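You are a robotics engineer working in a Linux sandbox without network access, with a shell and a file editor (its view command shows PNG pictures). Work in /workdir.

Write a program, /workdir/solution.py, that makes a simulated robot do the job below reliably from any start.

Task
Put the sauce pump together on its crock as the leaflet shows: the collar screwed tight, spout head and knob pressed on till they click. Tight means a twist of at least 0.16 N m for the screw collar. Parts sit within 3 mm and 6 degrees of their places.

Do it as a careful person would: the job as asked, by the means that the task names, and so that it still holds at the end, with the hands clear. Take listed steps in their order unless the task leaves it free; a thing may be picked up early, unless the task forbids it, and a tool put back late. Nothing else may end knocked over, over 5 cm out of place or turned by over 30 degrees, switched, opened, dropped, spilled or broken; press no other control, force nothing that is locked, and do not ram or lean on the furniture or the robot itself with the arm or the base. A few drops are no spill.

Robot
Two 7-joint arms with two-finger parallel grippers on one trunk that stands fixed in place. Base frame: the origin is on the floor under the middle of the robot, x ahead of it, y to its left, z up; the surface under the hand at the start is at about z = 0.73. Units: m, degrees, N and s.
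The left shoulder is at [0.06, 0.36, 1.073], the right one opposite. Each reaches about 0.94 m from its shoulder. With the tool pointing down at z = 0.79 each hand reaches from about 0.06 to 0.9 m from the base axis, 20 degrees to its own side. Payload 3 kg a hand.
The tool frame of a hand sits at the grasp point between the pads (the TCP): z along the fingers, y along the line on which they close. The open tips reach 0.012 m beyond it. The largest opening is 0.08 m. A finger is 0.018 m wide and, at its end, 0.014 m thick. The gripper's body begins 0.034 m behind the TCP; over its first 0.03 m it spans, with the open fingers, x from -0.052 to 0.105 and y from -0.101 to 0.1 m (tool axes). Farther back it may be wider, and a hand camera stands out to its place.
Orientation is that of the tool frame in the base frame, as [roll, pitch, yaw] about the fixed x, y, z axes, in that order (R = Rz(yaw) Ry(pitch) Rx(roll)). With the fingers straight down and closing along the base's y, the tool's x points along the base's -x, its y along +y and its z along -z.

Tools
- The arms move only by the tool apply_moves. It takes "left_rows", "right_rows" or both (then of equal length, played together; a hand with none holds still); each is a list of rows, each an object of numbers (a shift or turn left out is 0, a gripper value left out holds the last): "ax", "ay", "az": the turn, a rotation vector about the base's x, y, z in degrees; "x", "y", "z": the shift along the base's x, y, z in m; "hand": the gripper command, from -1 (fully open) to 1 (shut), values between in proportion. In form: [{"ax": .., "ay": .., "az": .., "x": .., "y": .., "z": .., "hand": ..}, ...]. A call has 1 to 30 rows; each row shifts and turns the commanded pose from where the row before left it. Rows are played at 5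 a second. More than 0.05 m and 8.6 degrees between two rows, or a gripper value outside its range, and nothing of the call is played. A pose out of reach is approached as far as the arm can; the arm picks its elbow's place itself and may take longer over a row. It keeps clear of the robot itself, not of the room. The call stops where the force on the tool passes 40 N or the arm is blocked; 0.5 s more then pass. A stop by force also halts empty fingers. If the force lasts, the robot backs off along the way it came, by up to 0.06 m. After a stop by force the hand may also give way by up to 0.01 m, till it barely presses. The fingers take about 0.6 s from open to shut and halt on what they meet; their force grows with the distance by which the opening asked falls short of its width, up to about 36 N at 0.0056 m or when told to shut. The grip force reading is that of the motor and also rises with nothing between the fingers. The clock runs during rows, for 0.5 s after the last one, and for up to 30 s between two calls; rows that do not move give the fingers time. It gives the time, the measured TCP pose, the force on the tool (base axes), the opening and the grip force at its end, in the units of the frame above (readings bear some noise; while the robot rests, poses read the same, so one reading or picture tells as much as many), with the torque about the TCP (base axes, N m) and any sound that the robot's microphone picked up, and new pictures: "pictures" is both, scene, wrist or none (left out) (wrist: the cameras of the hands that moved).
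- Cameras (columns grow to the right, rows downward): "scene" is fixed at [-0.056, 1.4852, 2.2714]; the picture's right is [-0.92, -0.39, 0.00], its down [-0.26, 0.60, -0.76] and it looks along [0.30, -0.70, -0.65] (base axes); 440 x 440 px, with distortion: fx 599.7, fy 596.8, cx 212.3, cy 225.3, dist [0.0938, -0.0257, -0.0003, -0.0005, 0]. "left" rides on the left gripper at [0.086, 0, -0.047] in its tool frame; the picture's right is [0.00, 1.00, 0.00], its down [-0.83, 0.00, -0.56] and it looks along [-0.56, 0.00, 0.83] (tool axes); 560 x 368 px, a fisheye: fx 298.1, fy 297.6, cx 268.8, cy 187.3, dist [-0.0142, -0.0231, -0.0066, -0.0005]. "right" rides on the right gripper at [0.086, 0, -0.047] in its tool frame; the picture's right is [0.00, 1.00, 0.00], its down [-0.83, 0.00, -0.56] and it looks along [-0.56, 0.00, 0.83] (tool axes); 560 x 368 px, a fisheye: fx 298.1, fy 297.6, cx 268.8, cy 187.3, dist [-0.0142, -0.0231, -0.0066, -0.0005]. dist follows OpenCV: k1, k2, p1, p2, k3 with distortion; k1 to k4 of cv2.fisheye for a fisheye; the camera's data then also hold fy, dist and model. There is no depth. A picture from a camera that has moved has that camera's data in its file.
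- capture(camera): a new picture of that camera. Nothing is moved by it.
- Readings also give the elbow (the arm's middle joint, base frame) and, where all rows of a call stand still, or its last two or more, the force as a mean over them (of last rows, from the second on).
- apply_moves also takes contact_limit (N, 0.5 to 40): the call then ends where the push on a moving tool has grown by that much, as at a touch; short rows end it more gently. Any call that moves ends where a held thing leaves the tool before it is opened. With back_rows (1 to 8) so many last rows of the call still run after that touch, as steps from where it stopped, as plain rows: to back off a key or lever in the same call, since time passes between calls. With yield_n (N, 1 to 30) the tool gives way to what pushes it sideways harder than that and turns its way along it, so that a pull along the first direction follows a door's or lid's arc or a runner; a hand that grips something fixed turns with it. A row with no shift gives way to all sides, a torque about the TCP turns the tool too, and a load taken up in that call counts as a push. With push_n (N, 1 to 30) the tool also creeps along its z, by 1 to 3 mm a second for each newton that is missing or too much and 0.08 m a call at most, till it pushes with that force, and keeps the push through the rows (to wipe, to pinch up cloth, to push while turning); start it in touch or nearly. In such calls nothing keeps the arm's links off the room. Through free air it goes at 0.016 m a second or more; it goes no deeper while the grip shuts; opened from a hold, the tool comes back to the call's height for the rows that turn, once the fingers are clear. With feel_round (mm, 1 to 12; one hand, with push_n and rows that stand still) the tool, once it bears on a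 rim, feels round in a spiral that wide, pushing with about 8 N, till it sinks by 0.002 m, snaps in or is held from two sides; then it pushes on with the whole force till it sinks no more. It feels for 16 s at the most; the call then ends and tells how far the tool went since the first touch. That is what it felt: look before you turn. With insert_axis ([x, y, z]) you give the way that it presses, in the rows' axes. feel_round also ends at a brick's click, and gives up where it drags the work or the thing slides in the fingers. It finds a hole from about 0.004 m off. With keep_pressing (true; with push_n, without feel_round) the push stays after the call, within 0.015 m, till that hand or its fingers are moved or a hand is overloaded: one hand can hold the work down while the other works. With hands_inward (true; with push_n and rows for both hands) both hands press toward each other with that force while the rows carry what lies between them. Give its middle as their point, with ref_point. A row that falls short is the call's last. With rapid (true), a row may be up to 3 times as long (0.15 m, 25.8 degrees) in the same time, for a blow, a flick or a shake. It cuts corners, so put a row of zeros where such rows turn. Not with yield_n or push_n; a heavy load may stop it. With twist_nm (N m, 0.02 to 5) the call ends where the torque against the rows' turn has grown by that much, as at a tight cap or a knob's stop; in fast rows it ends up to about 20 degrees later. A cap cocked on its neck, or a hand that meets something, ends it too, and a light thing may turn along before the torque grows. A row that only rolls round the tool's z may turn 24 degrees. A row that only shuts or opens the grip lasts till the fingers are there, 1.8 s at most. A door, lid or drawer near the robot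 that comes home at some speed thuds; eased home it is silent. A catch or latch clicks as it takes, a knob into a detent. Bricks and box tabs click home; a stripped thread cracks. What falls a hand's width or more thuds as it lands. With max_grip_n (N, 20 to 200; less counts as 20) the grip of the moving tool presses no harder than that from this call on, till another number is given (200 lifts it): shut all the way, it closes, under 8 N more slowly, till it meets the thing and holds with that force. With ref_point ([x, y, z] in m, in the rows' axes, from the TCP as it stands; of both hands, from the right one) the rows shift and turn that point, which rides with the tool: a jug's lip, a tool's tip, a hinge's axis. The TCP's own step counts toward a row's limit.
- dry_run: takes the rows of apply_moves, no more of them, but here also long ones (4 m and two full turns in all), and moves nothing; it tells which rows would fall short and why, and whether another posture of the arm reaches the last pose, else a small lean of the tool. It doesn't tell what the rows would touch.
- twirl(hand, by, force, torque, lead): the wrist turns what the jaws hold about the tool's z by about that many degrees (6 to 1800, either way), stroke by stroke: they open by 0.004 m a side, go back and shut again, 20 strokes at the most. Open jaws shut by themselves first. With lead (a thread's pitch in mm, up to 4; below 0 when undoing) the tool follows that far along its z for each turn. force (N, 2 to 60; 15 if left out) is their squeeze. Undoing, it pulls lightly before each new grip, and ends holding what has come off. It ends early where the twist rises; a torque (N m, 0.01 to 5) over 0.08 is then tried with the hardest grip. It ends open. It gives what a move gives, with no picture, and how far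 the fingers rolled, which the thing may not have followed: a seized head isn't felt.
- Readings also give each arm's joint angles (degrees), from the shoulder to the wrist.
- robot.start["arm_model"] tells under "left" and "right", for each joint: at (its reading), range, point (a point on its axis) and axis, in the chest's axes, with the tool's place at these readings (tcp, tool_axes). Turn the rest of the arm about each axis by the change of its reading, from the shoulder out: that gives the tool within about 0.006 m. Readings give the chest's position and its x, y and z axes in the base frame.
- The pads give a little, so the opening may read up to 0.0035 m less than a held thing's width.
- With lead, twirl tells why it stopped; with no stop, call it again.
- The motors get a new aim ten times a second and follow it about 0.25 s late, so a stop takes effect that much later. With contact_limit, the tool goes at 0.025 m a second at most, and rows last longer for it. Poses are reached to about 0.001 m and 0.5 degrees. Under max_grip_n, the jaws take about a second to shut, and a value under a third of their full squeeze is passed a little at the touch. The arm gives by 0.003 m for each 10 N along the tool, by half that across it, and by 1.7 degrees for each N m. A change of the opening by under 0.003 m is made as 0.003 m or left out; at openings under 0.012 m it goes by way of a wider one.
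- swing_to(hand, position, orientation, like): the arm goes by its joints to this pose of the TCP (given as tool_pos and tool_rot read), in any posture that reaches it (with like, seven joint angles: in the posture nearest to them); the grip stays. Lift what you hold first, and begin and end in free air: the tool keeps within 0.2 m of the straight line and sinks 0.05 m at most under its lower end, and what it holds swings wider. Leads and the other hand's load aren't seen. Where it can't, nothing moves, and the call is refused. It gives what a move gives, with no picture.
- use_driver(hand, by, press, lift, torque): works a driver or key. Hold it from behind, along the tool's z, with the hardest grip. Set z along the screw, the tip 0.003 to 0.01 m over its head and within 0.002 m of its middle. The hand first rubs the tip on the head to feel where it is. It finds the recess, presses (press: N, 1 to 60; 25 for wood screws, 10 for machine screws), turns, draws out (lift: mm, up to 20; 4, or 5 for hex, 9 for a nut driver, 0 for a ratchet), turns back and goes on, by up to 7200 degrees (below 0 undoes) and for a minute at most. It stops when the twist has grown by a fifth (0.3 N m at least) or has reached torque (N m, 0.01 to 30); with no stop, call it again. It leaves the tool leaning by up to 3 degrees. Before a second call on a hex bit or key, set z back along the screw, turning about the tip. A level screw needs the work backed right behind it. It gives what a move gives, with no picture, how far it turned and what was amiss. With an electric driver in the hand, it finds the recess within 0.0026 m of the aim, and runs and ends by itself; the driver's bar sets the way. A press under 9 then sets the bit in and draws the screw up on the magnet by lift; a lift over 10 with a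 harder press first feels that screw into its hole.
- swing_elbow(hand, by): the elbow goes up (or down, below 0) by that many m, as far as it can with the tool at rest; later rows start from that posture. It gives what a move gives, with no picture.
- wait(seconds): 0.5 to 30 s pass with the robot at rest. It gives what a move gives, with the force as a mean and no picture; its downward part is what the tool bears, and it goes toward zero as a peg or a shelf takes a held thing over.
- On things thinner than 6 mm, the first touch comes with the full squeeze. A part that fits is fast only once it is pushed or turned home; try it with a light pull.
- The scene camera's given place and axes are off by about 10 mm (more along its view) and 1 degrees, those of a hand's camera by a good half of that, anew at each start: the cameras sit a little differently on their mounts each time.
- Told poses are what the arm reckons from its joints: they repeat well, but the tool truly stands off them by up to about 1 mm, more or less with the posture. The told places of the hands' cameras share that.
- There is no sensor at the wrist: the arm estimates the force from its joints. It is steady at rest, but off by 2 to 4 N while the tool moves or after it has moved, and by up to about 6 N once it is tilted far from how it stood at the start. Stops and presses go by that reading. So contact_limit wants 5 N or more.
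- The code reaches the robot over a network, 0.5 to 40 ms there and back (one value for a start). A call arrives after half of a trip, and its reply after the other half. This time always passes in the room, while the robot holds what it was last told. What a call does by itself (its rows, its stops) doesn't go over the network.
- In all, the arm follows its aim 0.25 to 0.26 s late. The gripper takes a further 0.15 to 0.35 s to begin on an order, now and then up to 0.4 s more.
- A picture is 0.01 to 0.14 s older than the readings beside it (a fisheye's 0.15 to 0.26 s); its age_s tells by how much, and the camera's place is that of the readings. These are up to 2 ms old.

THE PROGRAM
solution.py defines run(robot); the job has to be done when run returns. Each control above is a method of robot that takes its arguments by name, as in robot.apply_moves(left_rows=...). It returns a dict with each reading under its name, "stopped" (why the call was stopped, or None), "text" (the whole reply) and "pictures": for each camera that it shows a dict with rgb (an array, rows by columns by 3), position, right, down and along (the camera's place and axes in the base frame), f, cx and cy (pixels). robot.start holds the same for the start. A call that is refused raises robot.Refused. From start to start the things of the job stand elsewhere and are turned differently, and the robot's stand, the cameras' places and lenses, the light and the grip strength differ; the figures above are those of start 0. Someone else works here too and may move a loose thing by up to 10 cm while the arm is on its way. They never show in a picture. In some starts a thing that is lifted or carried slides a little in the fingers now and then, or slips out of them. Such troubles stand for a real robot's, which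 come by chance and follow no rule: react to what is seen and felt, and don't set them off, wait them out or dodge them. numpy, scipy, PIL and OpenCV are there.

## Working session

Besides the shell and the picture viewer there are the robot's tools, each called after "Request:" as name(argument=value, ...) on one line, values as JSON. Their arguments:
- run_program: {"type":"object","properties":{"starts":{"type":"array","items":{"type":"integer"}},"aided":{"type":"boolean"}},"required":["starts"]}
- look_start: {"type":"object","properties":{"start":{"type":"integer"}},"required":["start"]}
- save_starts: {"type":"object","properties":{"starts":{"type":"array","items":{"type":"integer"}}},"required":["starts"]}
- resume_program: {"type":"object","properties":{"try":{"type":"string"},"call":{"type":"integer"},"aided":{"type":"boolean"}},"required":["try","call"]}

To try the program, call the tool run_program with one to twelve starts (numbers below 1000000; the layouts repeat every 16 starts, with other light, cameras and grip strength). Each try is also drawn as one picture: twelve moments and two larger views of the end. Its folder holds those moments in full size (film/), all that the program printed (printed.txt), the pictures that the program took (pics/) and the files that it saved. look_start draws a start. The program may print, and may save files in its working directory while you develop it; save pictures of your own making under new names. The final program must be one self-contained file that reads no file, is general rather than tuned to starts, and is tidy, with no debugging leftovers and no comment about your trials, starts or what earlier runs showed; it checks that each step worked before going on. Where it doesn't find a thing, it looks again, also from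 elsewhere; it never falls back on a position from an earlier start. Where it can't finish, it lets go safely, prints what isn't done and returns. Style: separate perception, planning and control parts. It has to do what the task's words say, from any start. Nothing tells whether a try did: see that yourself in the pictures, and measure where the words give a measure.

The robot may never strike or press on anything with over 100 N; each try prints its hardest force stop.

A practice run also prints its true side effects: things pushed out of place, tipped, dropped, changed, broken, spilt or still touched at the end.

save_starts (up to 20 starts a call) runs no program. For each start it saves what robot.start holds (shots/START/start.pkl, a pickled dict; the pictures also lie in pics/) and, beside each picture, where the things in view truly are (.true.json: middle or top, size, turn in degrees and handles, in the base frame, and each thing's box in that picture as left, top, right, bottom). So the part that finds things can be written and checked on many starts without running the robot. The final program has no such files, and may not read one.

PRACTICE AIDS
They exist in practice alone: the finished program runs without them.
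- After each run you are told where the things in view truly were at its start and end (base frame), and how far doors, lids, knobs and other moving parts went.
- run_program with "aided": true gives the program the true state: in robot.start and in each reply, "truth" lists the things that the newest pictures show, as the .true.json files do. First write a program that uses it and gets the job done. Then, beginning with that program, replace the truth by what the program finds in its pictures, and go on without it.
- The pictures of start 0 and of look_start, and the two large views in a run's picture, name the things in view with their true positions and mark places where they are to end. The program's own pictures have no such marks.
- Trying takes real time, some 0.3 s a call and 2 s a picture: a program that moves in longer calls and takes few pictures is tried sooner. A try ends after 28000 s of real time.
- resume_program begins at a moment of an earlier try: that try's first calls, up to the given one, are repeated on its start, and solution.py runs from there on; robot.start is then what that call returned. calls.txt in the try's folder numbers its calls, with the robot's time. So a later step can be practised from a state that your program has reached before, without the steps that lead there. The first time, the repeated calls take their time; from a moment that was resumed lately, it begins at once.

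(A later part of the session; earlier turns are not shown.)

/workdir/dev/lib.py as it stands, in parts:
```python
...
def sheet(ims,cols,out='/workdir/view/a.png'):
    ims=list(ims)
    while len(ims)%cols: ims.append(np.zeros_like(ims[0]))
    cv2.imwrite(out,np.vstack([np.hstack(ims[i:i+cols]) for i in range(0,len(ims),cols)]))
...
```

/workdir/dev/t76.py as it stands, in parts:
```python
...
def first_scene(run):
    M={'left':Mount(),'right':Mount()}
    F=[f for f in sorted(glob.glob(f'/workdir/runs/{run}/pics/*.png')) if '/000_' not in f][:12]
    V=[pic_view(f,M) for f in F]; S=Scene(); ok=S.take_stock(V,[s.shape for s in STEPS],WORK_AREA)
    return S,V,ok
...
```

Request:
run_program(starts=[5008,5009,5011,5012,5014,5015,5017,5019,5020,5021,5022,5023])

```text
start 5008: the program ran to its end; ended at 646 s after 393 calls; force stops 0; side effects: none; picture: runs/060_start5008/film.png
truly, at the start (base frame, m): sauce crock middle [0.723, -0.07, 0.782], turned -4.0 degrees; crock lid middle [0.763, 0.222, 0.744], turned 38.0 degrees; pump barrel middle [0.66, 0.057, 0.794], turned -87.0 degrees; valve ball middle [0.863, -0.159, 0.739], turned 121.0 degrees; pump spring middle [0.53, -0.123, 0.76], turned 54.0 degrees; pump plunger middle [0.582, -0.047, 0.774], turned 165.0 degrees; screw collar middle [0.624, 0.195, 0.747], turned -126.0 degrees; spout head middle [0.555, 0.079, 0.747], turned -118.0 degrees; push knob middle [0.764, 0.104, 0.74], turned -103.0 degrees; crank grip middle [0.65, 0.375, 0.752], turned -90.0 degrees; crank nut middle [0.72, 0.375, 0.741], turned -90.0 degrees; small parts board middle [0.6, -0.137, 0.742], turned -90.0 degrees; churn crank middle [0.6, 0.485, 0.753], turned -90.0 degrees; can lid middle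 [0.7, 0.48, 0.743], turned -90.0 degrees; large tier middle [0.61, -0.347, 0.743], turned -90.0 degrees; fountain basin middle [0.78, -0.332, 0.745], turned -90.0 degrees
truly, at the end (base frame, m): sauce crock middle [0.691, -0.068, 0.782], turned -10.0 degrees; crock lid middle [0.691, -0.069, 0.842], turned 5.0 degrees; pump plunger middle [0.692, -0.069, 0.874], turned 163.0 degrees; screw collar middle [0.691, -0.069, 0.859], turned -153.0 degrees; spout head middle [0.686, -0.101, 0.923], turned -10.0 degrees; push knob middle [0.692, -0.069, 0.942], turned -121.0 degrees; tier spacer middle [0.59, -0.477, 0.738], turned -90.0 degrees; churn crank middle [0.6, 0.485, 0.753], turned -90.0 degrees; tier spacer middle [0.59, -0.557, 0.738], turned -90.0 degrees; large tier middle [0.61, -0.347, 0.743], turned -90.0 degrees; crank grip middle [0.65, 0.375, 0.752], turned -90.0 degrees
The pump is put together.

start 5009: the program ran to its end; ended at 733 s after 418 calls; force stops 0; side effects: none; picture: runs/060_start5009/film.png
truly, at the start (base frame, m): sauce crock middle [0.696, 0.151, 0.782], turned 68.0 degrees; crock lid middle [0.557, 0.255, 0.744], turned 0.0 degrees; pump barrel middle [0.713, 0.034, 0.794], turned 87.0 degrees; valve ball middle [0.666, -0.113, 0.739], turned 160.0 degrees; pump spring middle [0.577, -0.2, 0.76], turned 42.0 degrees; pump plunger middle [0.566, 0.077, 0.774], turned -84.0 degrees; screw collar middle [0.537, 0.142, 0.747], turned 12.0 degrees; spout head middle [0.811, 0.024, 0.747], turned -123.0 degrees; push knob middle [0.827, 0.216, 0.74], turned -122.0 degrees; large tier middle [0.61, -0.297, 0.743], turned -90.0 degrees; crank grip middle [0.65, 0.425, 0.752], turned -90.0 degrees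; small parts board middle [0.6, -0.087, 0.742], turned -90.0 degrees; fountain basin middle [0.78, -0.282, 0.745], turned -90.0 degrees; crank nut middle [0.72, 0.425, 0.741], turned -90.0 degrees; tier spacer middle [0.59, -0.427, 0.738], turned -90.0 degrees; churn crank middle [0.6, 0.535, 0.753], turned -90.0 degrees
truly, at the end (base frame, m): sauce crock middle [0.696, 0.149, 0.782], turned 66.0 degrees; crock lid middle [0.696, 0.149, 0.842], turned -9.0 degrees; pump plunger middle [0.696, 0.148, 0.874], turned -143.0 degrees; screw collar middle [0.696, 0.149, 0.86], turned 20.0 degrees; spout head middle [0.725, 0.135, 0.923], turned 66.0 degrees; push knob middle [0.696, 0.148, 0.942], turned -147.0 degrees; tier spacer middle [0.59, -0.507, 0.738], turned -90.0 degrees; tier spacer middle [0.59, -0.427, 0.738], turned -90.0 degrees; churn crank middle [0.6, 0.535, 0.753], turned -90.0 degrees; crank grip middle [0.65, 0.425, 0.752], turned -90.0 degrees; large tier middle [0.61, -0.297, 0.743], turned -90.0 degrees
The pump is put together.

start 5011: the program ran to its end; ended at 658 s after 379 calls; force stops 0; side effects: none; picture: runs/060_start5011/film.png
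truly, at the start (base frame, m): sauce crock middle [0.742, 0.069, 0.782], turned 72.0 degrees; crock lid middle [0.703, 0.211, 0.744], turned 90.0 degrees; pump barrel middle [0.494, -0.055, 0.794], turned -47.0 degrees; valve ball middle [0.722, -0.182, 0.739], turned -113.0 degrees; pump spring middle [0.561, -0.071, 0.76], turned -33.0 degrees; pump plunger middle [0.615, -0.049, 0.774], turned -135.0 degrees; screw collar middle [0.53, 0.107, 0.747], turned -96.0 degrees; spout head middle [0.736, -0.075, 0.747], turned 156.0 degrees; push knob middle [0.513, 0.014, 0.74], turned -74.0 degrees; small parts board middle [0.55, -0.187, 0.742], turned -90.0 degrees; crank grip middle [0.6, 0.325, 0.752], turned -90.0 degrees; crank nut middle [0.67, 0.325, 0.741], turned -90.0 degrees; large tier middle [0.56, -0.397, 0.743], turned -90.0 degrees; can lid middle [0.65, 0.43, 0.743], turned -90.0 degrees; fountain basin middle [0.73, -0.382, 0.745], turned -90.0 degrees; churn crank middle [0.55, 0.435, 0.753], turned -90.0 degrees
truly, at the end (base frame, m): sauce crock middle [0.741, 0.069, 0.782], turned 70.0 degrees; crock lid middle [0.74, 0.069, 0.842], turned -27.0 degrees; pump plunger middle [0.74, 0.069, 0.874], turned -155.0 degrees; screw collar middle [0.74, 0.069, 0.859], turned -105.0 degrees; spout head middle [0.771, 0.059, 0.923], turned 71.0 degrees; push knob middle [0.74, 0.069, 0.942], turned -46.0 degrees; tier spacer middle [0.54, -0.527, 0.738], turned -90.0 degrees; churn crank middle [0.55, 0.435, 0.753], turned -90.0 degrees; large tier middle [0.56, -0.397, 0.743], turned -90.0 degrees; tier spacer middle [0.54, -0.607, 0.738], turned -90.0 degrees; crank grip middle [0.6, 0.325, 0.752], turned -90.0 degrees; can lid middle [0.65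, 0.43, 0.743], turned -90.0 degrees; churn bridge middle [0.65, 0.54, 0.737], turned 0.0 degrees
The pump is put together.

start 5012: the program ran to its end; ended at 618 s after 370 calls; force stops 0; side effects: none; picture: runs/060_start5012/film.png
truly, at the start (base frame, m): sauce crock middle [0.771, 0.049, 0.782], turned -94.0 degrees; crock lid middle [0.739, 0.22, 0.744], turned 179.0 degrees; pump barrel middle [0.627, 0.016, 0.794], turned -49.0 degrees; valve ball middle [0.547, 0.209, 0.739], turned 166.0 degrees; pump spring middle [0.673, 0.085, 0.76], turned -51.0 degrees; pump plunger middle [0.601, 0.087, 0.774], turned 45.0 degrees; screw collar middle [0.607, 0.254, 0.747], turned 103.0 degrees; spout head middle [0.766, -0.087, 0.747], turned -59.0 degrees; push knob middle [0.639, 0.324, 0.74], turned 13.0 degrees; crank grip middle [0.65, 0.425, 0.752], turned -90.0 degrees; small parts board middle [0.6, -0.088, 0.742], turned -90.0 degrees; large tier middle [0.61, -0.297, 0.743], turned -90.0 degrees; crank nut middle [0.72, 0.425, 0.741], turned -90.0 degrees; churn crank middle [0.6, 0.535, 0.753], turned -90.0 degrees; can lid middle [0.7, 0.53, 0.743], turned -90.0 degrees
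truly, at the end (base frame, m): sauce crock middle [0.771, 0.048, 0.782], turned -96.0 degrees; crock lid middle [0.77, 0.048, 0.842], turned 166.0 degrees; pump plunger middle [0.77, 0.048, 0.874], turned -109.0 degrees; screw collar middle [0.77, 0.048, 0.86], turned 125.0 degrees; spout head middle [0.738, 0.052, 0.923], turned -98.0 degrees; push knob middle [0.77, 0.048, 0.942], turned -123.0 degrees; tier spacer middle [0.59, -0.508, 0.738], turned -90.0 degrees; tier spacer middle [0.59, -0.428, 0.738], turned -90.0 degrees; churn crank middle [0.6, 0.535, 0.753], turned -90.0 degrees; crank grip middle [0.65, 0.425, 0.752], turned -90.0 degrees; large tier middle [0.61, -0.297, 0.743], turned -90.0 degrees
The pump is put together.

start 5014: the program ran to its end; ended at 643 s after 390 calls; force stops 0; side effects: none; picture: runs/060_start5014/film.png
truly, at the start (base frame, m): sauce crock middle [0.685, 0.118, 0.782], turned -87.0 degrees; crock lid middle [0.744, 0.286, 0.744], turned 138.0 degrees; pump barrel middle [0.78, -0.005, 0.794], turned 28.0 degrees; valve ball middle [0.723, -0.085, 0.739], turned 23.0 degrees; pump spring middle [0.795, 0.091, 0.76], turned -124.0 degrees; pump plunger middle [0.789, 0.157, 0.774], turned 131.0 degrees; screw collar middle [0.606, 0.29, 0.747], turned 76.0 degrees; spout head middle [0.578, 0.166, 0.747], turned 178.0 degrees; push knob middle [0.51, 0.197, 0.74], turned 64.0 degrees; small parts board middle [0.55, -0.037, 0.742], turned -90.0 degrees; large tier middle [0.56, -0.247, 0.743], turned -90.0 degrees; crank grip middle [0.6, 0.475, 0.752], turned -90.0 degrees; crank nut middle [0.67, 0.475, 0.741], turned -90.0 degrees; fountain basin middle [0.73, -0.232, 0.745],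 turned -90.0 degrees; churn crank middle [0.55, 0.585, 0.753], turned -90.0 degrees; tier spacer middle [0.54, -0.377, 0.738], turned -90.0 degrees
truly, at the end (base frame, m): sauce crock middle [0.685, 0.111, 0.782], turned -99.0 degrees; crock lid middle [0.684, 0.111, 0.842], turned 107.0 degrees; pump plunger middle [0.683, 0.111, 0.874], turned -21.0 degrees; screw collar middle [0.684, 0.111, 0.86], turned 64.0 degrees; spout head middle [0.651, 0.116, 0.924], turned -100.0 degrees; push knob middle [0.683, 0.111, 0.942], turned 76.0 degrees; tier spacer middle [0.54, -0.457, 0.738], turned -90.0 degrees; tier spacer middle [0.54, -0.377, 0.738], turned -90.0 degrees; crank grip middle [0.6, 0.475, 0.752], turned -90.0 degrees; crank nut middle [0.67, 0.475, 0.741], turned -90.0 degrees; can lid middle [0.65, 0.58, 0.743], turned -90.0 degrees; large tier middle [0.56, -0.247, 0.743], turned -90.0 degrees
The pump is put together.

start 5015: the program ran to its end; ended at 636 s after 383 calls; force stops 0; side effects: none; picture: runs/060_start5015/film.png
truly, at the start (base frame, m): sauce crock middle [0.621, 0.119, 0.782], turned -14.0 degrees; crock lid middle [0.767, 0.311, 0.744], turned 73.0 degrees; pump barrel middle [0.752, 0.195, 0.794], turned 21.0 degrees; valve ball middle [0.757, -0.14, 0.739], turned -127.0 degrees; pump spring middle [0.485, -0.112, 0.76], turned 1.0 degrees; pump plunger middle [0.583, 0.014, 0.774], turned -102.0 degrees; screw collar middle [0.491, 0.201, 0.747], turned 6.0 degrees; spout head middle [0.723, -0.01, 0.747], turned 55.0 degrees; push knob middle [0.639, 0.241, 0.74], turned -94.0 degrees; crank grip middle [0.6, 0.425, 0.752], turned -90.0 degrees; small parts board middle [0.55, -0.088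, 0.742], turned -90.0 degrees; fountain basin middle [0.73, -0.283, 0.745], turned -90.0 degrees; crank nut middle [0.67, 0.425, 0.741], turned -90.0 degrees; churn crank middle [0.55, 0.535, 0.753], turned -90.0 degrees; large tier middle [0.56, -0.297, 0.743], turned -90.0 degrees; leaflet middle [0.942, -0.022, 0.863], turned -93.0 degrees
truly, at the end (base frame, m): sauce crock middle [0.624, 0.116, 0.782], turned -19.0 degrees; crock lid middle [0.623, 0.115, 0.842], turned -43.0 degrees; pump plunger middle [0.623, 0.115, 0.874], turned 141.0 degrees; screw collar middle [0.623, 0.115, 0.859], turned -16.0 degrees; spout head middle [0.613, 0.084, 0.923], turned -19.0 degrees; push knob middle [0.623, 0.115, 0.942], turned -119.0 degrees; tier spacer middle [0.54, -0.508, 0.738], turned -90.0 degrees; tier spacer middle [0.54, -0.428, 0.738], turned -90.0 degrees; churn crank middle [0.55, 0.535, 0.753], turned -90.0 degrees; crank grip middle [0.6, 0.425, 0.752], turned -90.0 degrees; large tier middle [0.56, -0.297, 0.743], turned -90.0 degrees; can lid middle [0.65, 0.53, 0.743], turned -90.0 degrees; fountain base middle [0.69, -0.467, 0.772], turned -90.0 degrees; crank nut middle [0.67, 0.425, 0.741], turned -90.0 degrees
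The pump is put together.

start 5017: the program ran to its end; ended at 587 s after 364 calls; force stops 0; side effects: none; picture: runs/060_start5017/film.png
truly, at the start (base frame, m): sauce crock middle [0.596, -0.046, 0.782], turned 99.0 degrees; crock lid middle [0.641, 0.145, 0.744], turned -7.0 degrees; pump barrel middle [0.663, -0.257, 0.794], turned -133.0 degrees; valve ball middle [0.573, -0.297, 0.739], turned 53.0 degrees; pump spring middle [0.697, -0.196, 0.76], turned -57.0 degrees; pump plunger middle [0.77, -0.2, 0.774], turned -57.0 degrees; screw collar middle [0.708, 0.001, 0.747], turned 175.0 degrees; spout head middle [0.775, -0.108, 0.747], turned 82.0 degrees; push knob middle [0.528, 0.164, 0.74], turned -75.0 degrees; small parts board middle [0.55, -0.188, 0.742], turned -90.0 degrees; large tier middle [0.56, -0.397, 0.743], turned -90.0 degrees; crank grip middle [0.6, 0.325, 0.752], turned -90.0 degrees; crank nut middle [0.67, 0.325, 0.741], turned -90.0 degrees; fountain basin middle [0.73, -0.383, 0.745], turned -90.0 degrees; leaflet middle [0.939, -0.027, 0.863], turned -90.0 degrees
truly, at the end (base frame, m): sauce crock middle [0.597, -0.045, 0.782], turned 98.0 degrees; crock lid middle [0.597, -0.046, 0.842], turned -21.0 degrees; pump barrel middle [0.597, -0.046, 0.809], turned -116.0 degrees; pump spring middle [0.598, -0.046, 0.8], turned -58.0 degrees; pump plunger middle [0.597, -0.047, 0.874], turned -68.0 degrees; screw collar middle [0.597, -0.046, 0.86], turned 165.0 degrees; spout head middle [0.629, -0.042, 0.923], turned 97.0 degrees; push knob middle [0.597, -0.047, 0.942], turned -121.0 degrees; tier spacer middle [0.54, -0.528, 0.738], turned -90.0 degrees; churn crank middle [0.55, 0.435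, 0.753], turned -90.0 degrees; large tier middle [0.56, -0.397, 0.743], turned -90.0 degrees; tier spacer middle [0.54, -0.608, 0.738], turned -90.0 degrees; crank grip middle [0.6, 0.325, 0.752], turned -90.0 degrees; can lid middle [0.65, 0.43, 0.743], turned -90.0 degrees; churn bridge middle [0.65, 0.54, 0.737], turned 0.0 degrees
The pump is put together.

start 5019: the program ran to its end; ended at 657 s after 383 calls; force stops 0; side effects: none; picture: runs/060_start5019/film.png
truly, at the start (base frame, m): sauce crock middle [0.534, 0.07, 0.782], turned 82.0 degrees; crock lid middle [0.754, 0.132, 0.744], turned 101.0 degrees; pump barrel middle [0.774, -0.108, 0.794], turned 67.0 degrees; valve ball middle [0.715, -0.003, 0.739], turned -176.0 degrees; pump spring middle [0.612, -0.053, 0.76], turned 31.0 degrees; pump plunger middle [0.589, -0.307, 0.774], turned -49.0 degrees; screw collar middle [0.633, -0.149, 0.747], turned -6.0 degrees; spout head middle [0.507, -0.064, 0.747], turned -168.0 degrees; push knob middle [0.629, 0.19, 0.74], turned -43.0 degrees; small parts board middle [0.55, -0.187, 0.742], turned -90.0 degrees; crank grip middle [0.6, 0.325, 0.752], turned -90.0 degrees; fountain basin middle [0.73, -0.382, 0.745], turned -90.0 degrees; crank nut middle [0.67, 0.325, 0.741], turned -90.0 degrees; large tier middle [0.56, -0.397, 0.743], turned -90.0 degrees; churn crank middle [0.55, 0.435, 0.753], turned -90.0 degrees; can lid middle [0.65, 0.43, 0.743], turned -90.0 degrees
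truly, at the end (base frame, m): sauce crock middle [0.535, 0.07, 0.782], turned 80.0 degrees; crock lid middle [0.535, 0.069, 0.842], turned 76.0 degrees; pump plunger middle [0.535, 0.069, 0.874], turned -62.0 degrees; screw collar middle [0.535, 0.069, 0.86], turned 20.0 degrees; spout head middle [0.567, 0.064, 0.923], turned 80.0 degrees; push knob middle [0.535, 0.069, 0.942], turned -155.0 degrees; tier spacer middle [0.54, -0.527, 0.738], turned -90.0 degrees; churn crank middle [0.55, 0.435, 0.753], turned -90.0 degrees; large tier middle [0.56, -0.397, 0.743], turned -90.0 degrees; tier spacer middle [0.54, -0.607, 0.738], turned -90.0 degrees; crank grip middle [0.6, 0.325, 0.752], turned -90.0 degrees; can lid middle [0.65, 0.43, 0.743], turned -90.0 degrees; churn bridge middle [0.65, 0.54, 0.737], turned 0.0 degrees
The pump is put together.

start 5020: the program ran to its end; ended at 1316 s after 668 calls; force stops 0; side effects: none; picture: runs/060_start5020/film.png
truly, at the start (base frame, m): sauce crock middle [0.662, 0.137, 0.782], turned -27.0 degrees; crock lid middle [0.655, 0.295, 0.744], turned 105.0 degrees; pump barrel middle [0.767, 0.016, 0.794], turned -104.0 degrees; valve ball middle [0.51, 0.055, 0.739], turned -91.0 degrees; pump spring middle [0.743, -0.051, 0.76], turned -133.0 degrees; pump plunger middle [0.627, -0.085, 0.774], turned -87.0 degrees; screw collar middle [0.659, -0.011, 0.747], turned -36.0 degrees; spout head middle [0.51, 0.131, 0.747], turned -59.0 degrees; push knob middle [0.491, 0.265, 0.74], turned -36.0 degrees; crank grip middle [0.6, 0.475, 0.752], turned -90.0 degrees; large tier middle [0.56, -0.247, 0.743], turned -90.0 degrees; crank nut middle [0.67, 0.475, 0.741], turned -90.0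 degrees; fountain basin middle [0.73, -0.233, 0.745], turned -90.0 degrees; small parts board middle [0.55, -0.038, 0.742], turned -90.0 degrees; tier spacer middle [0.54, -0.378, 0.738], turned -90.0 degrees; fountain base middle [0.69, -0.417, 0.772], turned -90.0 degrees
truly, at the end (base frame, m): sauce crock middle [0.663, 0.134, 0.782], turned -34.0 degrees; crock lid middle [0.662, 0.134, 0.842], turned 62.0 degrees; pump plunger middle [0.662, 0.134, 0.874], turned 113.0 degrees; screw collar middle [0.662, 0.134, 0.859], turned -63.0 degrees; spout head middle [0.644, 0.107, 0.923], turned -34.0 degrees; push knob middle [0.662, 0.134, 0.942], turned -91.0 degrees; tier spacer middle [0.54, -0.458, 0.738], turned -90.0 degrees; tier spacer middle [0.54, -0.378, 0.738], turned -90.0 degrees; crank grip middle [0.6, 0.475, 0.752], turned -90.0 degrees; crank nut middle [0.67, 0.475, 0.741], turned -90.0 degrees; can lid middle [0.65, 0.58, 0.743], turned -90.0 degrees; large tier middle [0.56, -0.247, 0.743], turned -90.0 degrees
Setback: the lid slipped out of the fingers
Setback: the plunger slipped out of the fingers
Setback: the fingers closed to 0.0244 m instead of 0.012 m
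Setback: the fingers closed to 0.0244 m instead of 0.012 m
Setback: the fingers closed to 0.0244 m instead of 0.012 m
Setback: the fingers closed to 0.0246 m instead of 0.012 m
The pump is put together.

start 5021: the program ran to its end; ended at 692 s after 397 calls; force stops 0; side effects: none; picture: runs/060_start5021/film.png
truly, at the start (base frame, m): sauce crock middle [0.598, 0.127, 0.782], turned 6.0 degrees; crock lid middle [0.686, 0.277, 0.744], turned 46.0 degrees; pump barrel middle [0.697, 0.107, 0.794], turned 103.0 degrees; valve ball middle [0.61, -0.098, 0.739], turned 149.0 degrees; pump spring middle [0.613, 0.012, 0.76], turned 21.0 degrees; pump plunger middle [0.754, -0.075, 0.774], turned -152.0 degrees; screw collar middle [0.541, 0.319, 0.747], turned -1.0 degrees; spout head middle [0.73, -0.017, 0.747], turned 85.0 degrees; push knob middle [0.538, 0.238, 0.74], turned 116.0 degrees; small parts board middle [0.55, -0.037, 0.742], turned -90.0 degrees; large tier middle [0.56, -0.247, 0.743], turned -90.0 degrees; crank grip middle [0.6, 0.475, 0.752], turned -90.0 degrees; crank nut middle [0.67, 0.475, 0.741], turned -90.0 degrees; fountain basin middle [0.73, -0.232, 0.745], turned -90.0 degrees; tier spacer middle [0.54, -0.377, 0.738], turned -90.0 degrees; churn crank middle [0.55, 0.585, 0.753], turned -90.0 degrees
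truly, at the end (base frame, m): sauce crock middle [0.598, 0.126, 0.782], turned 4.0 degrees; crock lid middle [0.597, 0.125, 0.842], turned 19.0 degrees; pump plunger middle [0.597, 0.125, 0.874], turned -151.0 degrees; screw collar middle [0.597, 0.125, 0.859], turned -30.0 degrees; spout head middle [0.6, 0.093, 0.923], turned 4.0 degrees; push knob middle [0.597, 0.125, 0.942], turned 106.0 degrees; tier spacer middle [0.54, -0.457, 0.738], turned -90.0 degrees; tier spacer middle [0.54, -0.377, 0.738], turned -90.0 degrees; crank grip middle [0.6, 0.475, 0.752], turned -90.0 degrees; churn crank middle [0.55, 0.585, 0.753], turned -90.0 degrees; can lid middle [0.65, 0.58, 0.743], turned -90.0 degrees; crank nut middle [0.67, 0.475, 0.741], turned -90.0 degrees; large tier middle [0.56, -0.247, 0.743], turned -90.0 degrees
The pump is put together.

start 5022: the program ran to its end; ended at 804 s after 446 calls; force stops 0; side effects: none; picture: runs/060_start5022/film.png
truly, at the start (base frame, m): sauce crock middle [0.702, 0.101, 0.782], turned -93.0 degrees; crock lid middle [0.784, 0.265, 0.744], turned -49.0 degrees; pump barrel middle [0.537, -0.106, 0.794], turned -67.0 degrees; valve ball middle [0.553, 0.267, 0.739], turned 91.0 degrees; pump spring middle [0.763, -0.002, 0.76], turned -119.0 degrees; pump plunger middle [0.727, -0.087, 0.774], turned -138.0 degrees; screw collar middle [0.634, 0.211, 0.747], turned -22.0 degrees; spout head middle [0.809, 0.119, 0.747], turned -171.0 degrees; push knob middle [0.61, 0.292, 0.74], turned -21.0 degrees; large tier middle [0.61, -0.247, 0.743], turned -90.0 degrees; fountain basin middle [0.78, -0.232, 0.745], turned -90.0 degrees; crank grip middle [0.65, 0.475, 0.752], turned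 -90.0 degrees; small parts board middle [0.6, -0.037, 0.742], turned -90.0 degrees; tier spacer middle [0.59, -0.377, 0.738], turned -90.0 degrees; fountain base middle [0.74, -0.417, 0.772], turned -90.0 degrees; churn crank middle [0.6, 0.585, 0.753], turned -90.0 degrees
truly, at the end (base frame, m): sauce crock middle [0.617, 0.084, 0.782], turned -94.0 degrees; crock lid middle [0.617, 0.082, 0.842], turned -73.0 degrees; pump plunger middle [0.616, 0.082, 0.874], turned -163.0 degrees; screw collar middle [0.617, 0.082, 0.86], turned -6.0 degrees; spout head middle [0.584, 0.084, 0.924], turned -95.0 degrees; push knob middle [0.616, 0.082, 0.942], turned -12.0 degrees; tier spacer middle [0.59, -0.457, 0.738], turned -90.0 degrees; tier spacer middle [0.59, -0.377, 0.738], turned -90.0 degrees; churn crank middle [0.6, 0.585, 0.753], turned -90.0 degrees; crank grip middle [0.65, 0.475, 0.752], turned -90.0 degrees
Setback: the crock isn't where it was
The pump is put together.

start 5023: the program ran to its end; ended at 655 s after 391 calls; force stops 0; side effects: none; picture: runs/060_start5023/film.png
truly, at the start (base frame, m): sauce crock middle [0.721, -0.011, 0.782], turned -62.0 degrees; crock lid middle [0.727, 0.157, 0.744], turned -103.0 degrees; pump barrel middle [0.735, -0.214, 0.794], turned -124.0 degrees; valve ball middle [0.643, -0.128, 0.739], turned -86.0 degrees; pump spring middle [0.6, 0.07, 0.76], turned -64.0 degrees; pump plunger middle [0.838, -0.267, 0.774], turned 19.0 degrees; screw collar middle [0.501, -0.037, 0.747], turned 76.0 degrees; spout head middle [0.739, -0.142, 0.747], turned -77.0 degrees; push knob middle [0.613, 0.132, 0.74], turned -43.0 degrees; crank grip middle [0.6, 0.325, 0.752], turned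 -90.0 degrees; crank nut middle [0.67, 0.325, 0.741], turned -90.0 degrees; small parts board middle [0.55, -0.188, 0.742], turned -90.0 degrees; can lid middle [0.65, 0.43, 0.743], turned -90.0 degrees; churn crank middle [0.55, 0.435, 0.753], turned -90.0 degrees; large tier middle [0.56, -0.397, 0.743], turned -90.0 degrees; churn bridge middle [0.65, 0.54, 0.737], turned 0.0 degrees
truly, at the end (base frame, m): sauce crock middle [0.721, -0.013, 0.782], turned -64.0 degrees; crock lid middle [0.721, -0.014, 0.842], turned -118.0 degrees; pump barrel middle [0.721, -0.014, 0.809], turned -116.0 degrees; valve ball middle [0.721, -0.014, 0.758], turned 177.0 degrees; pump spring middle [0.722, -0.014, 0.8], turned -141.0 degrees; pump plunger middle [0.721, -0.014, 0.874], turned -125.0 degrees; screw collar middle [0.721, -0.014, 0.86], turned 68.0 degrees; spout head middle [0.692, -0.028, 0.924], turned -64.0 degrees; push knob middle [0.721, -0.014, 0.942], turned -71.0 degrees; tier spacer middle [0.54, -0.528, 0.738], turned -90.0 degrees; churn crank middle [0.55, 0.435, 0.753], turned -90.0 degrees; large tier middle [0.56, -0.397, 0.743], turned -90.0 degrees; tier spacer middle [0.54, -0.608, 0.738], turned -90.0 degrees; crank grip middle [0.6, 0.325, 0.752], turned -90.0 degrees; can lid middle [0.65, 0.43, 0.743], turned -90.0 degrees; churn bridge middle [0.65, 0.54, 0.737], turned 0.0 degrees
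The pump is put together.
```

View /workdir/runs/060_start5022/film.png

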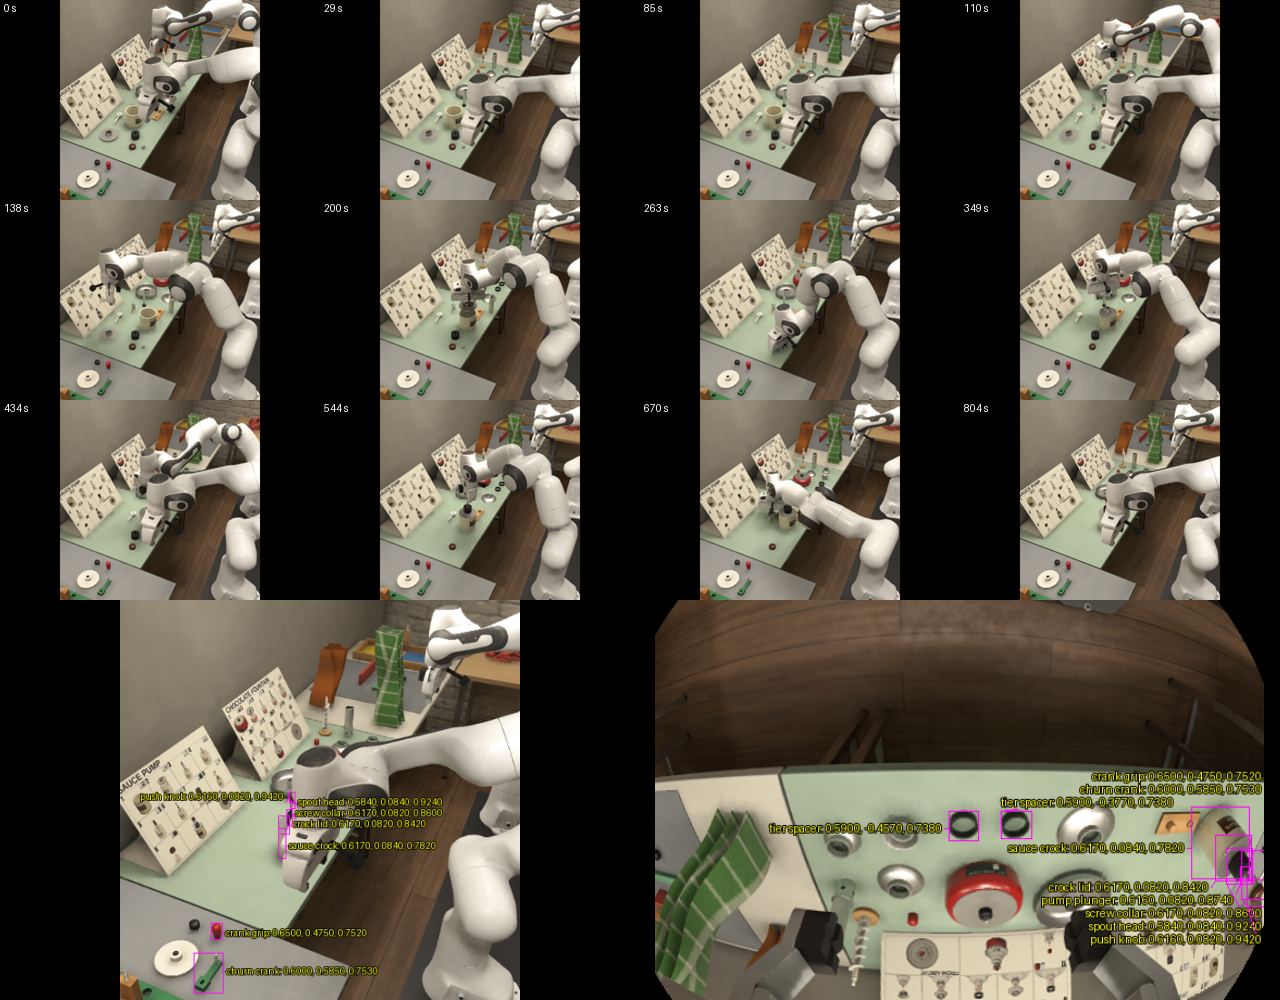

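View /workdir/runs/060_start5020/film.png

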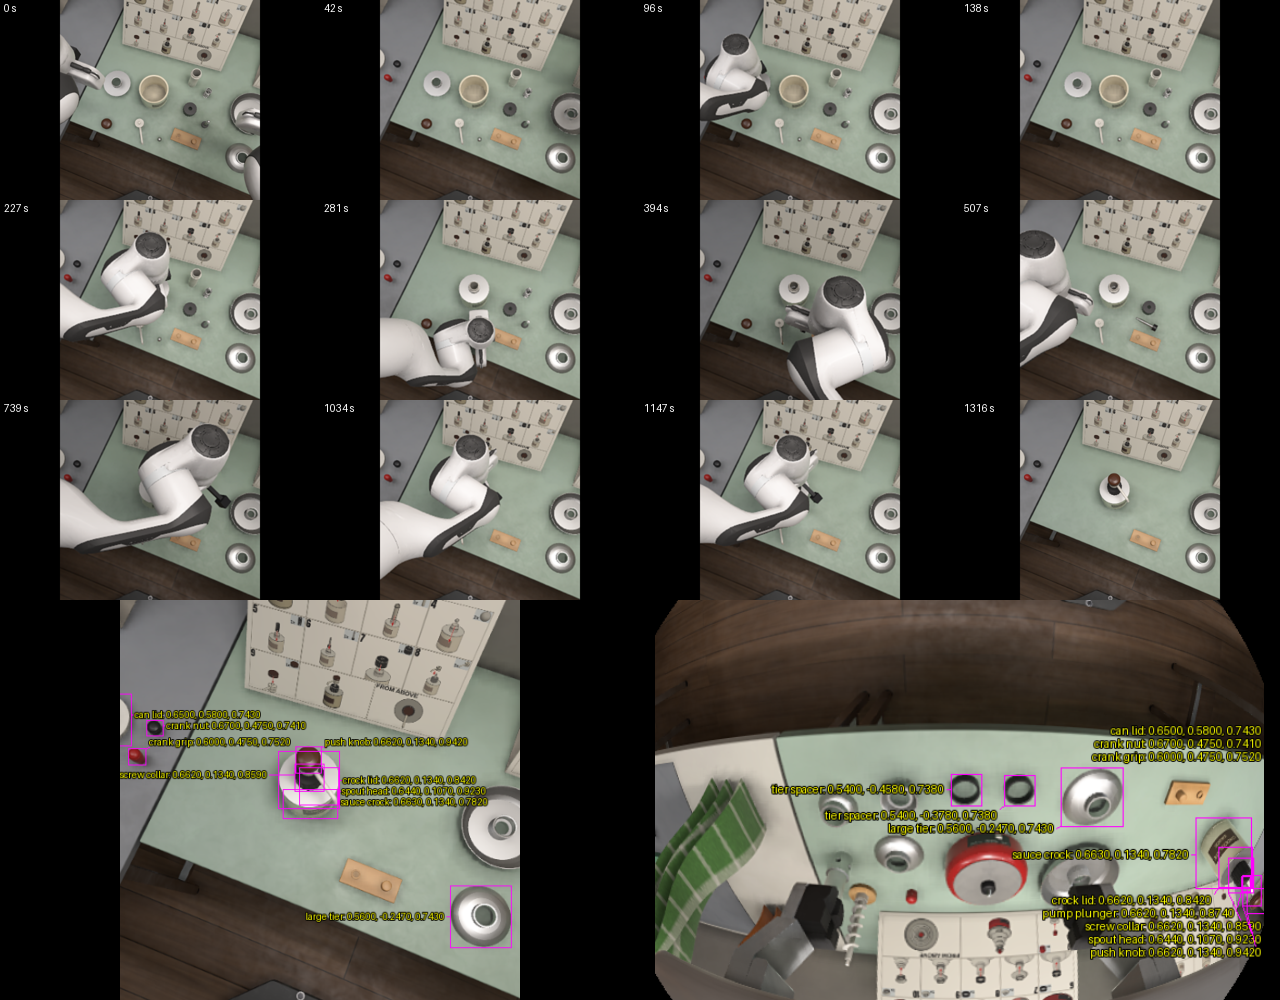

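```bash
cd /workdir; cmp solution.py dev/final_v4.py && echo same; ls runs/060_start5022/pics | grep png | head -32 | tr '\n' ' '; echo; ls runs/060_start5020/pics | grep png | tr '\n' ' '; ls runs/060_start5020/film
```

```text
same
000_left.png 000_right.png 000_scene.png 005_left.png 007_left.png 010_left.png 012_left.png 015_left.png 017_left.png 021_right.png 024_right.png 026_right.png 029_right.png 032_right.png 034_right.png 038_left.png 046_right.png 049_right.png 051_right.png 054_right.png 056_right.png 059_right.png 064_left.png 067_left.png 069_left.png 072_left.png 074_left.png 077_left.png 082_left.png 085_left.png 091_left.png 095_left.png 
000_left.png 000_right.png 000_scene.png 004_left.png 007_left.png 010_left.png 012_left.png 015_left.png 017_left.png 021_right.png 024_right.png 026_right.png 029_right.png 032_right.png 034_right.png 040_left.png 045_left.png 051_left.png 061_right.png 063_right.png 066_right.png 068_right.png 071_right.png 073_right.png 078_left.png 080_left.png 083_left.png 085_left.png 088_left.png 090_left.png 095_left.png 098_left.png 104_left.png 108_left.png 111_left.png 119_left.png 124_left.png 127_left.png 133_left.png 137_left.png 139_left.png 150_left.png 152_left.png 157_left.png 163_left.png 167_left.png 169_left.png 178_left.png 180_left.png 187_right.png 191_right.png 196_right.png 200_right.png 202_right.png 213_left.png 218_left.png 221_left.png 226_left.png 235_right.png 237_right.png 239_right.png 241_right.png 244_right.png 246_right.png 249_left.png 251_left.png 253_left.png 255_left.png 258_left.png 260_left.png 265_left.png 268_left.png 279_right.png 281_right.png 283_right.png 285_right.png 287_right.png 289_right.png 293_left.png 295_left.png 297_left.png 299_left.png 301_left.png 303_left.png 308_left.png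 311_left.png 321_right.png 324_right.png 326_right.png 328_right.png 330_right.png 332_right.png 335_left.png 337_left.png 339_left.png 342_left.png 344_left.png 346_left.png 352_left.png 355_left.png 365_right.png 367_right.png 369_right.png 372_right.png 374_right.png 376_right.png 380_left.png 382_left.png 384_left.png 386_left.png 388_left.png 391_left.png 397_left.png 400_left.png 410_right.png 412_right.png 414_right.png 416_right.png 419_right.png 421_right.png 424_left.png 426_left.png 428_left.png 430_left.png 432_left.png 434_left.png 440_right.png 443_right.png 448_right.png 451_right.png 453_right.png 461_left.png 467_left.png 476_left.png 479_left.png 484_left.png 488_left.png 490_left.png 500_left.png 504_left.png 507_left.png 512_left.png 516_left.png 518_left.png 527_left.png 529_left.png 546_left.png 561_left.png 577_left.png 592_left.png 620_left.png 625_right.png 627_right.png 631_right.png 634_right.png 639_right.png 643_right.png 646_right.png 668_right.png 670_right.png 672_right.png 674_right.png 679_left.png 682_left.png 687_left.png 691_left.png 694_left.png 711_left.png 714_right.png 716_right.png 718_right.png 00_0s.png
01_42s.png
02_96s.png
03_138s.png
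04_227s.png
05_281s.png
06_394s.png
07_507s.png
08_739s.png
09_1034s.png
10_1147s.png
11_1316s.png
```

```bash
cd /workdir/dev; cat > t86.py <<'EOF'
from lib import *
R='/workdir/runs/060_start5020/pics/'
ims=[]
for n in ['265_left','268_left','311_left','355_left','400_left','440_right','443_right','448_right','453_right']:
    im=cv2.imread(R+n+'.png')[::-1,::-1].copy(); cv2.putText(im,n,(5,20),0,0.6,(0,0,255),2); ims.append(im)
sheet(ims,3)
ims=[]
for d in sorted(glob.glob('/workdir/runs/060_*')):
    f=sorted(glob.glob(d+'/pics/*.png'))[-2]; im=cv2.resize(cv2.imread(f)[::-1,::-1],None,fx=.75,fy=.75); cv2.putText(im,d[-4:],(5,20),0,0.6,(0,0,255),2); ims.append(im)
sheet(ims,4,'/workdir/view/b.png')
EOF
python t86.py
```

```text
(no output)
```

View /workdir/view/a.png

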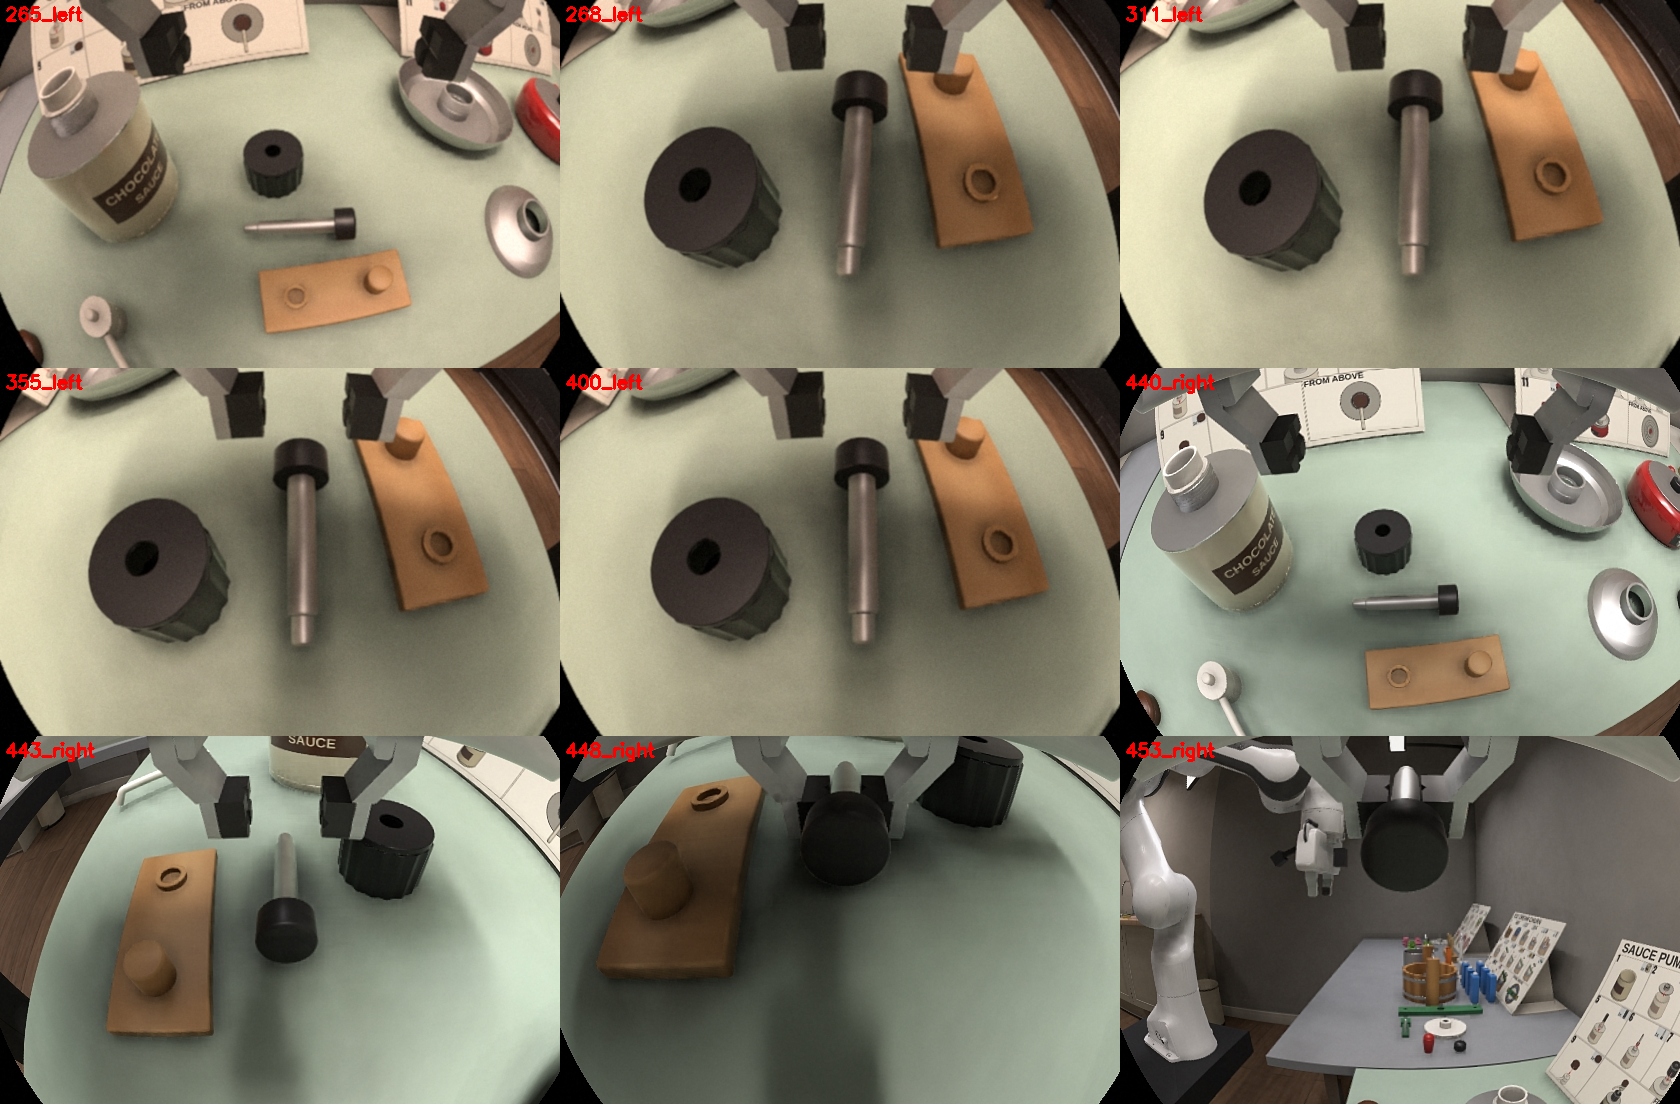

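View /workdir/view/b.png

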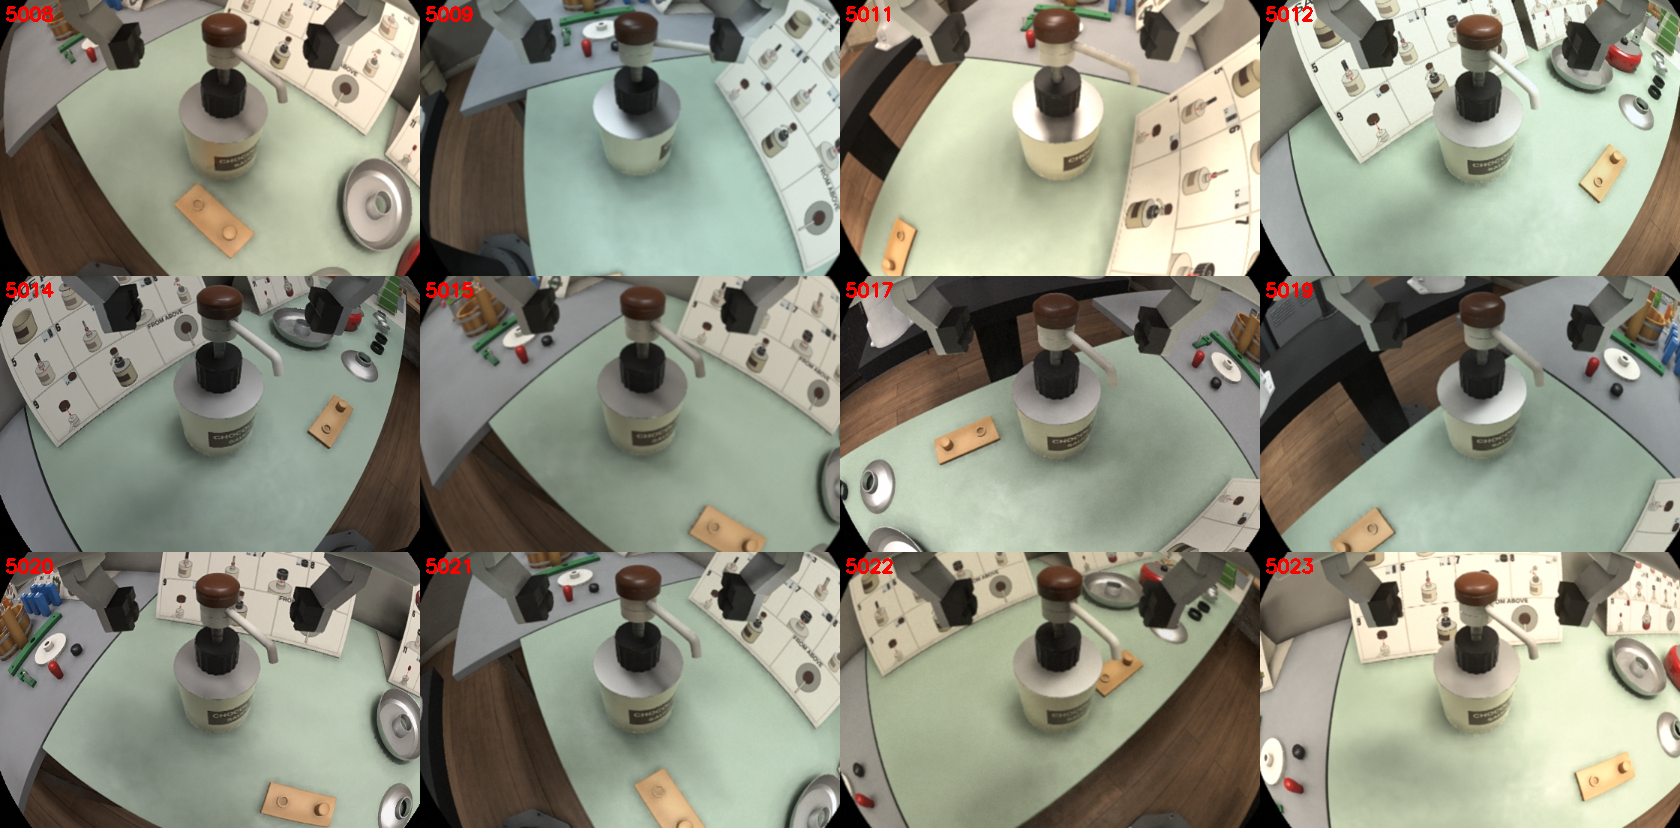

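```bash
cd /workdir && cmp solution.py dev/final_v4.py && echo same && python3 -m py_compile solution.py && echo compiles && grep -nE "open\(|pickle|truth|imwrite|np\.save|np\.load" solution.py | head
```

```text
same
compiles
1578:    def open(self, opening):
1836:        arm.open(arm.grip.width + GRASP_SLACK)
1854:            taker.open(grip.width + GRASP_SLACK)
1857:        giver.open(giver.opening + GRASP_SLACK)
1893:        arm.open(arm.opening + GRASP_SLACK)
1907:            arm.open(WALL_GRIP.width + GRASP_SLACK)
1976:                arm.open(step.width + 0.010)
2000:        arm.open(step.width + 0.010)
2039:            arm.open(opening)
2077:            self.arm.open(self.arm.opening + 0.010)
```

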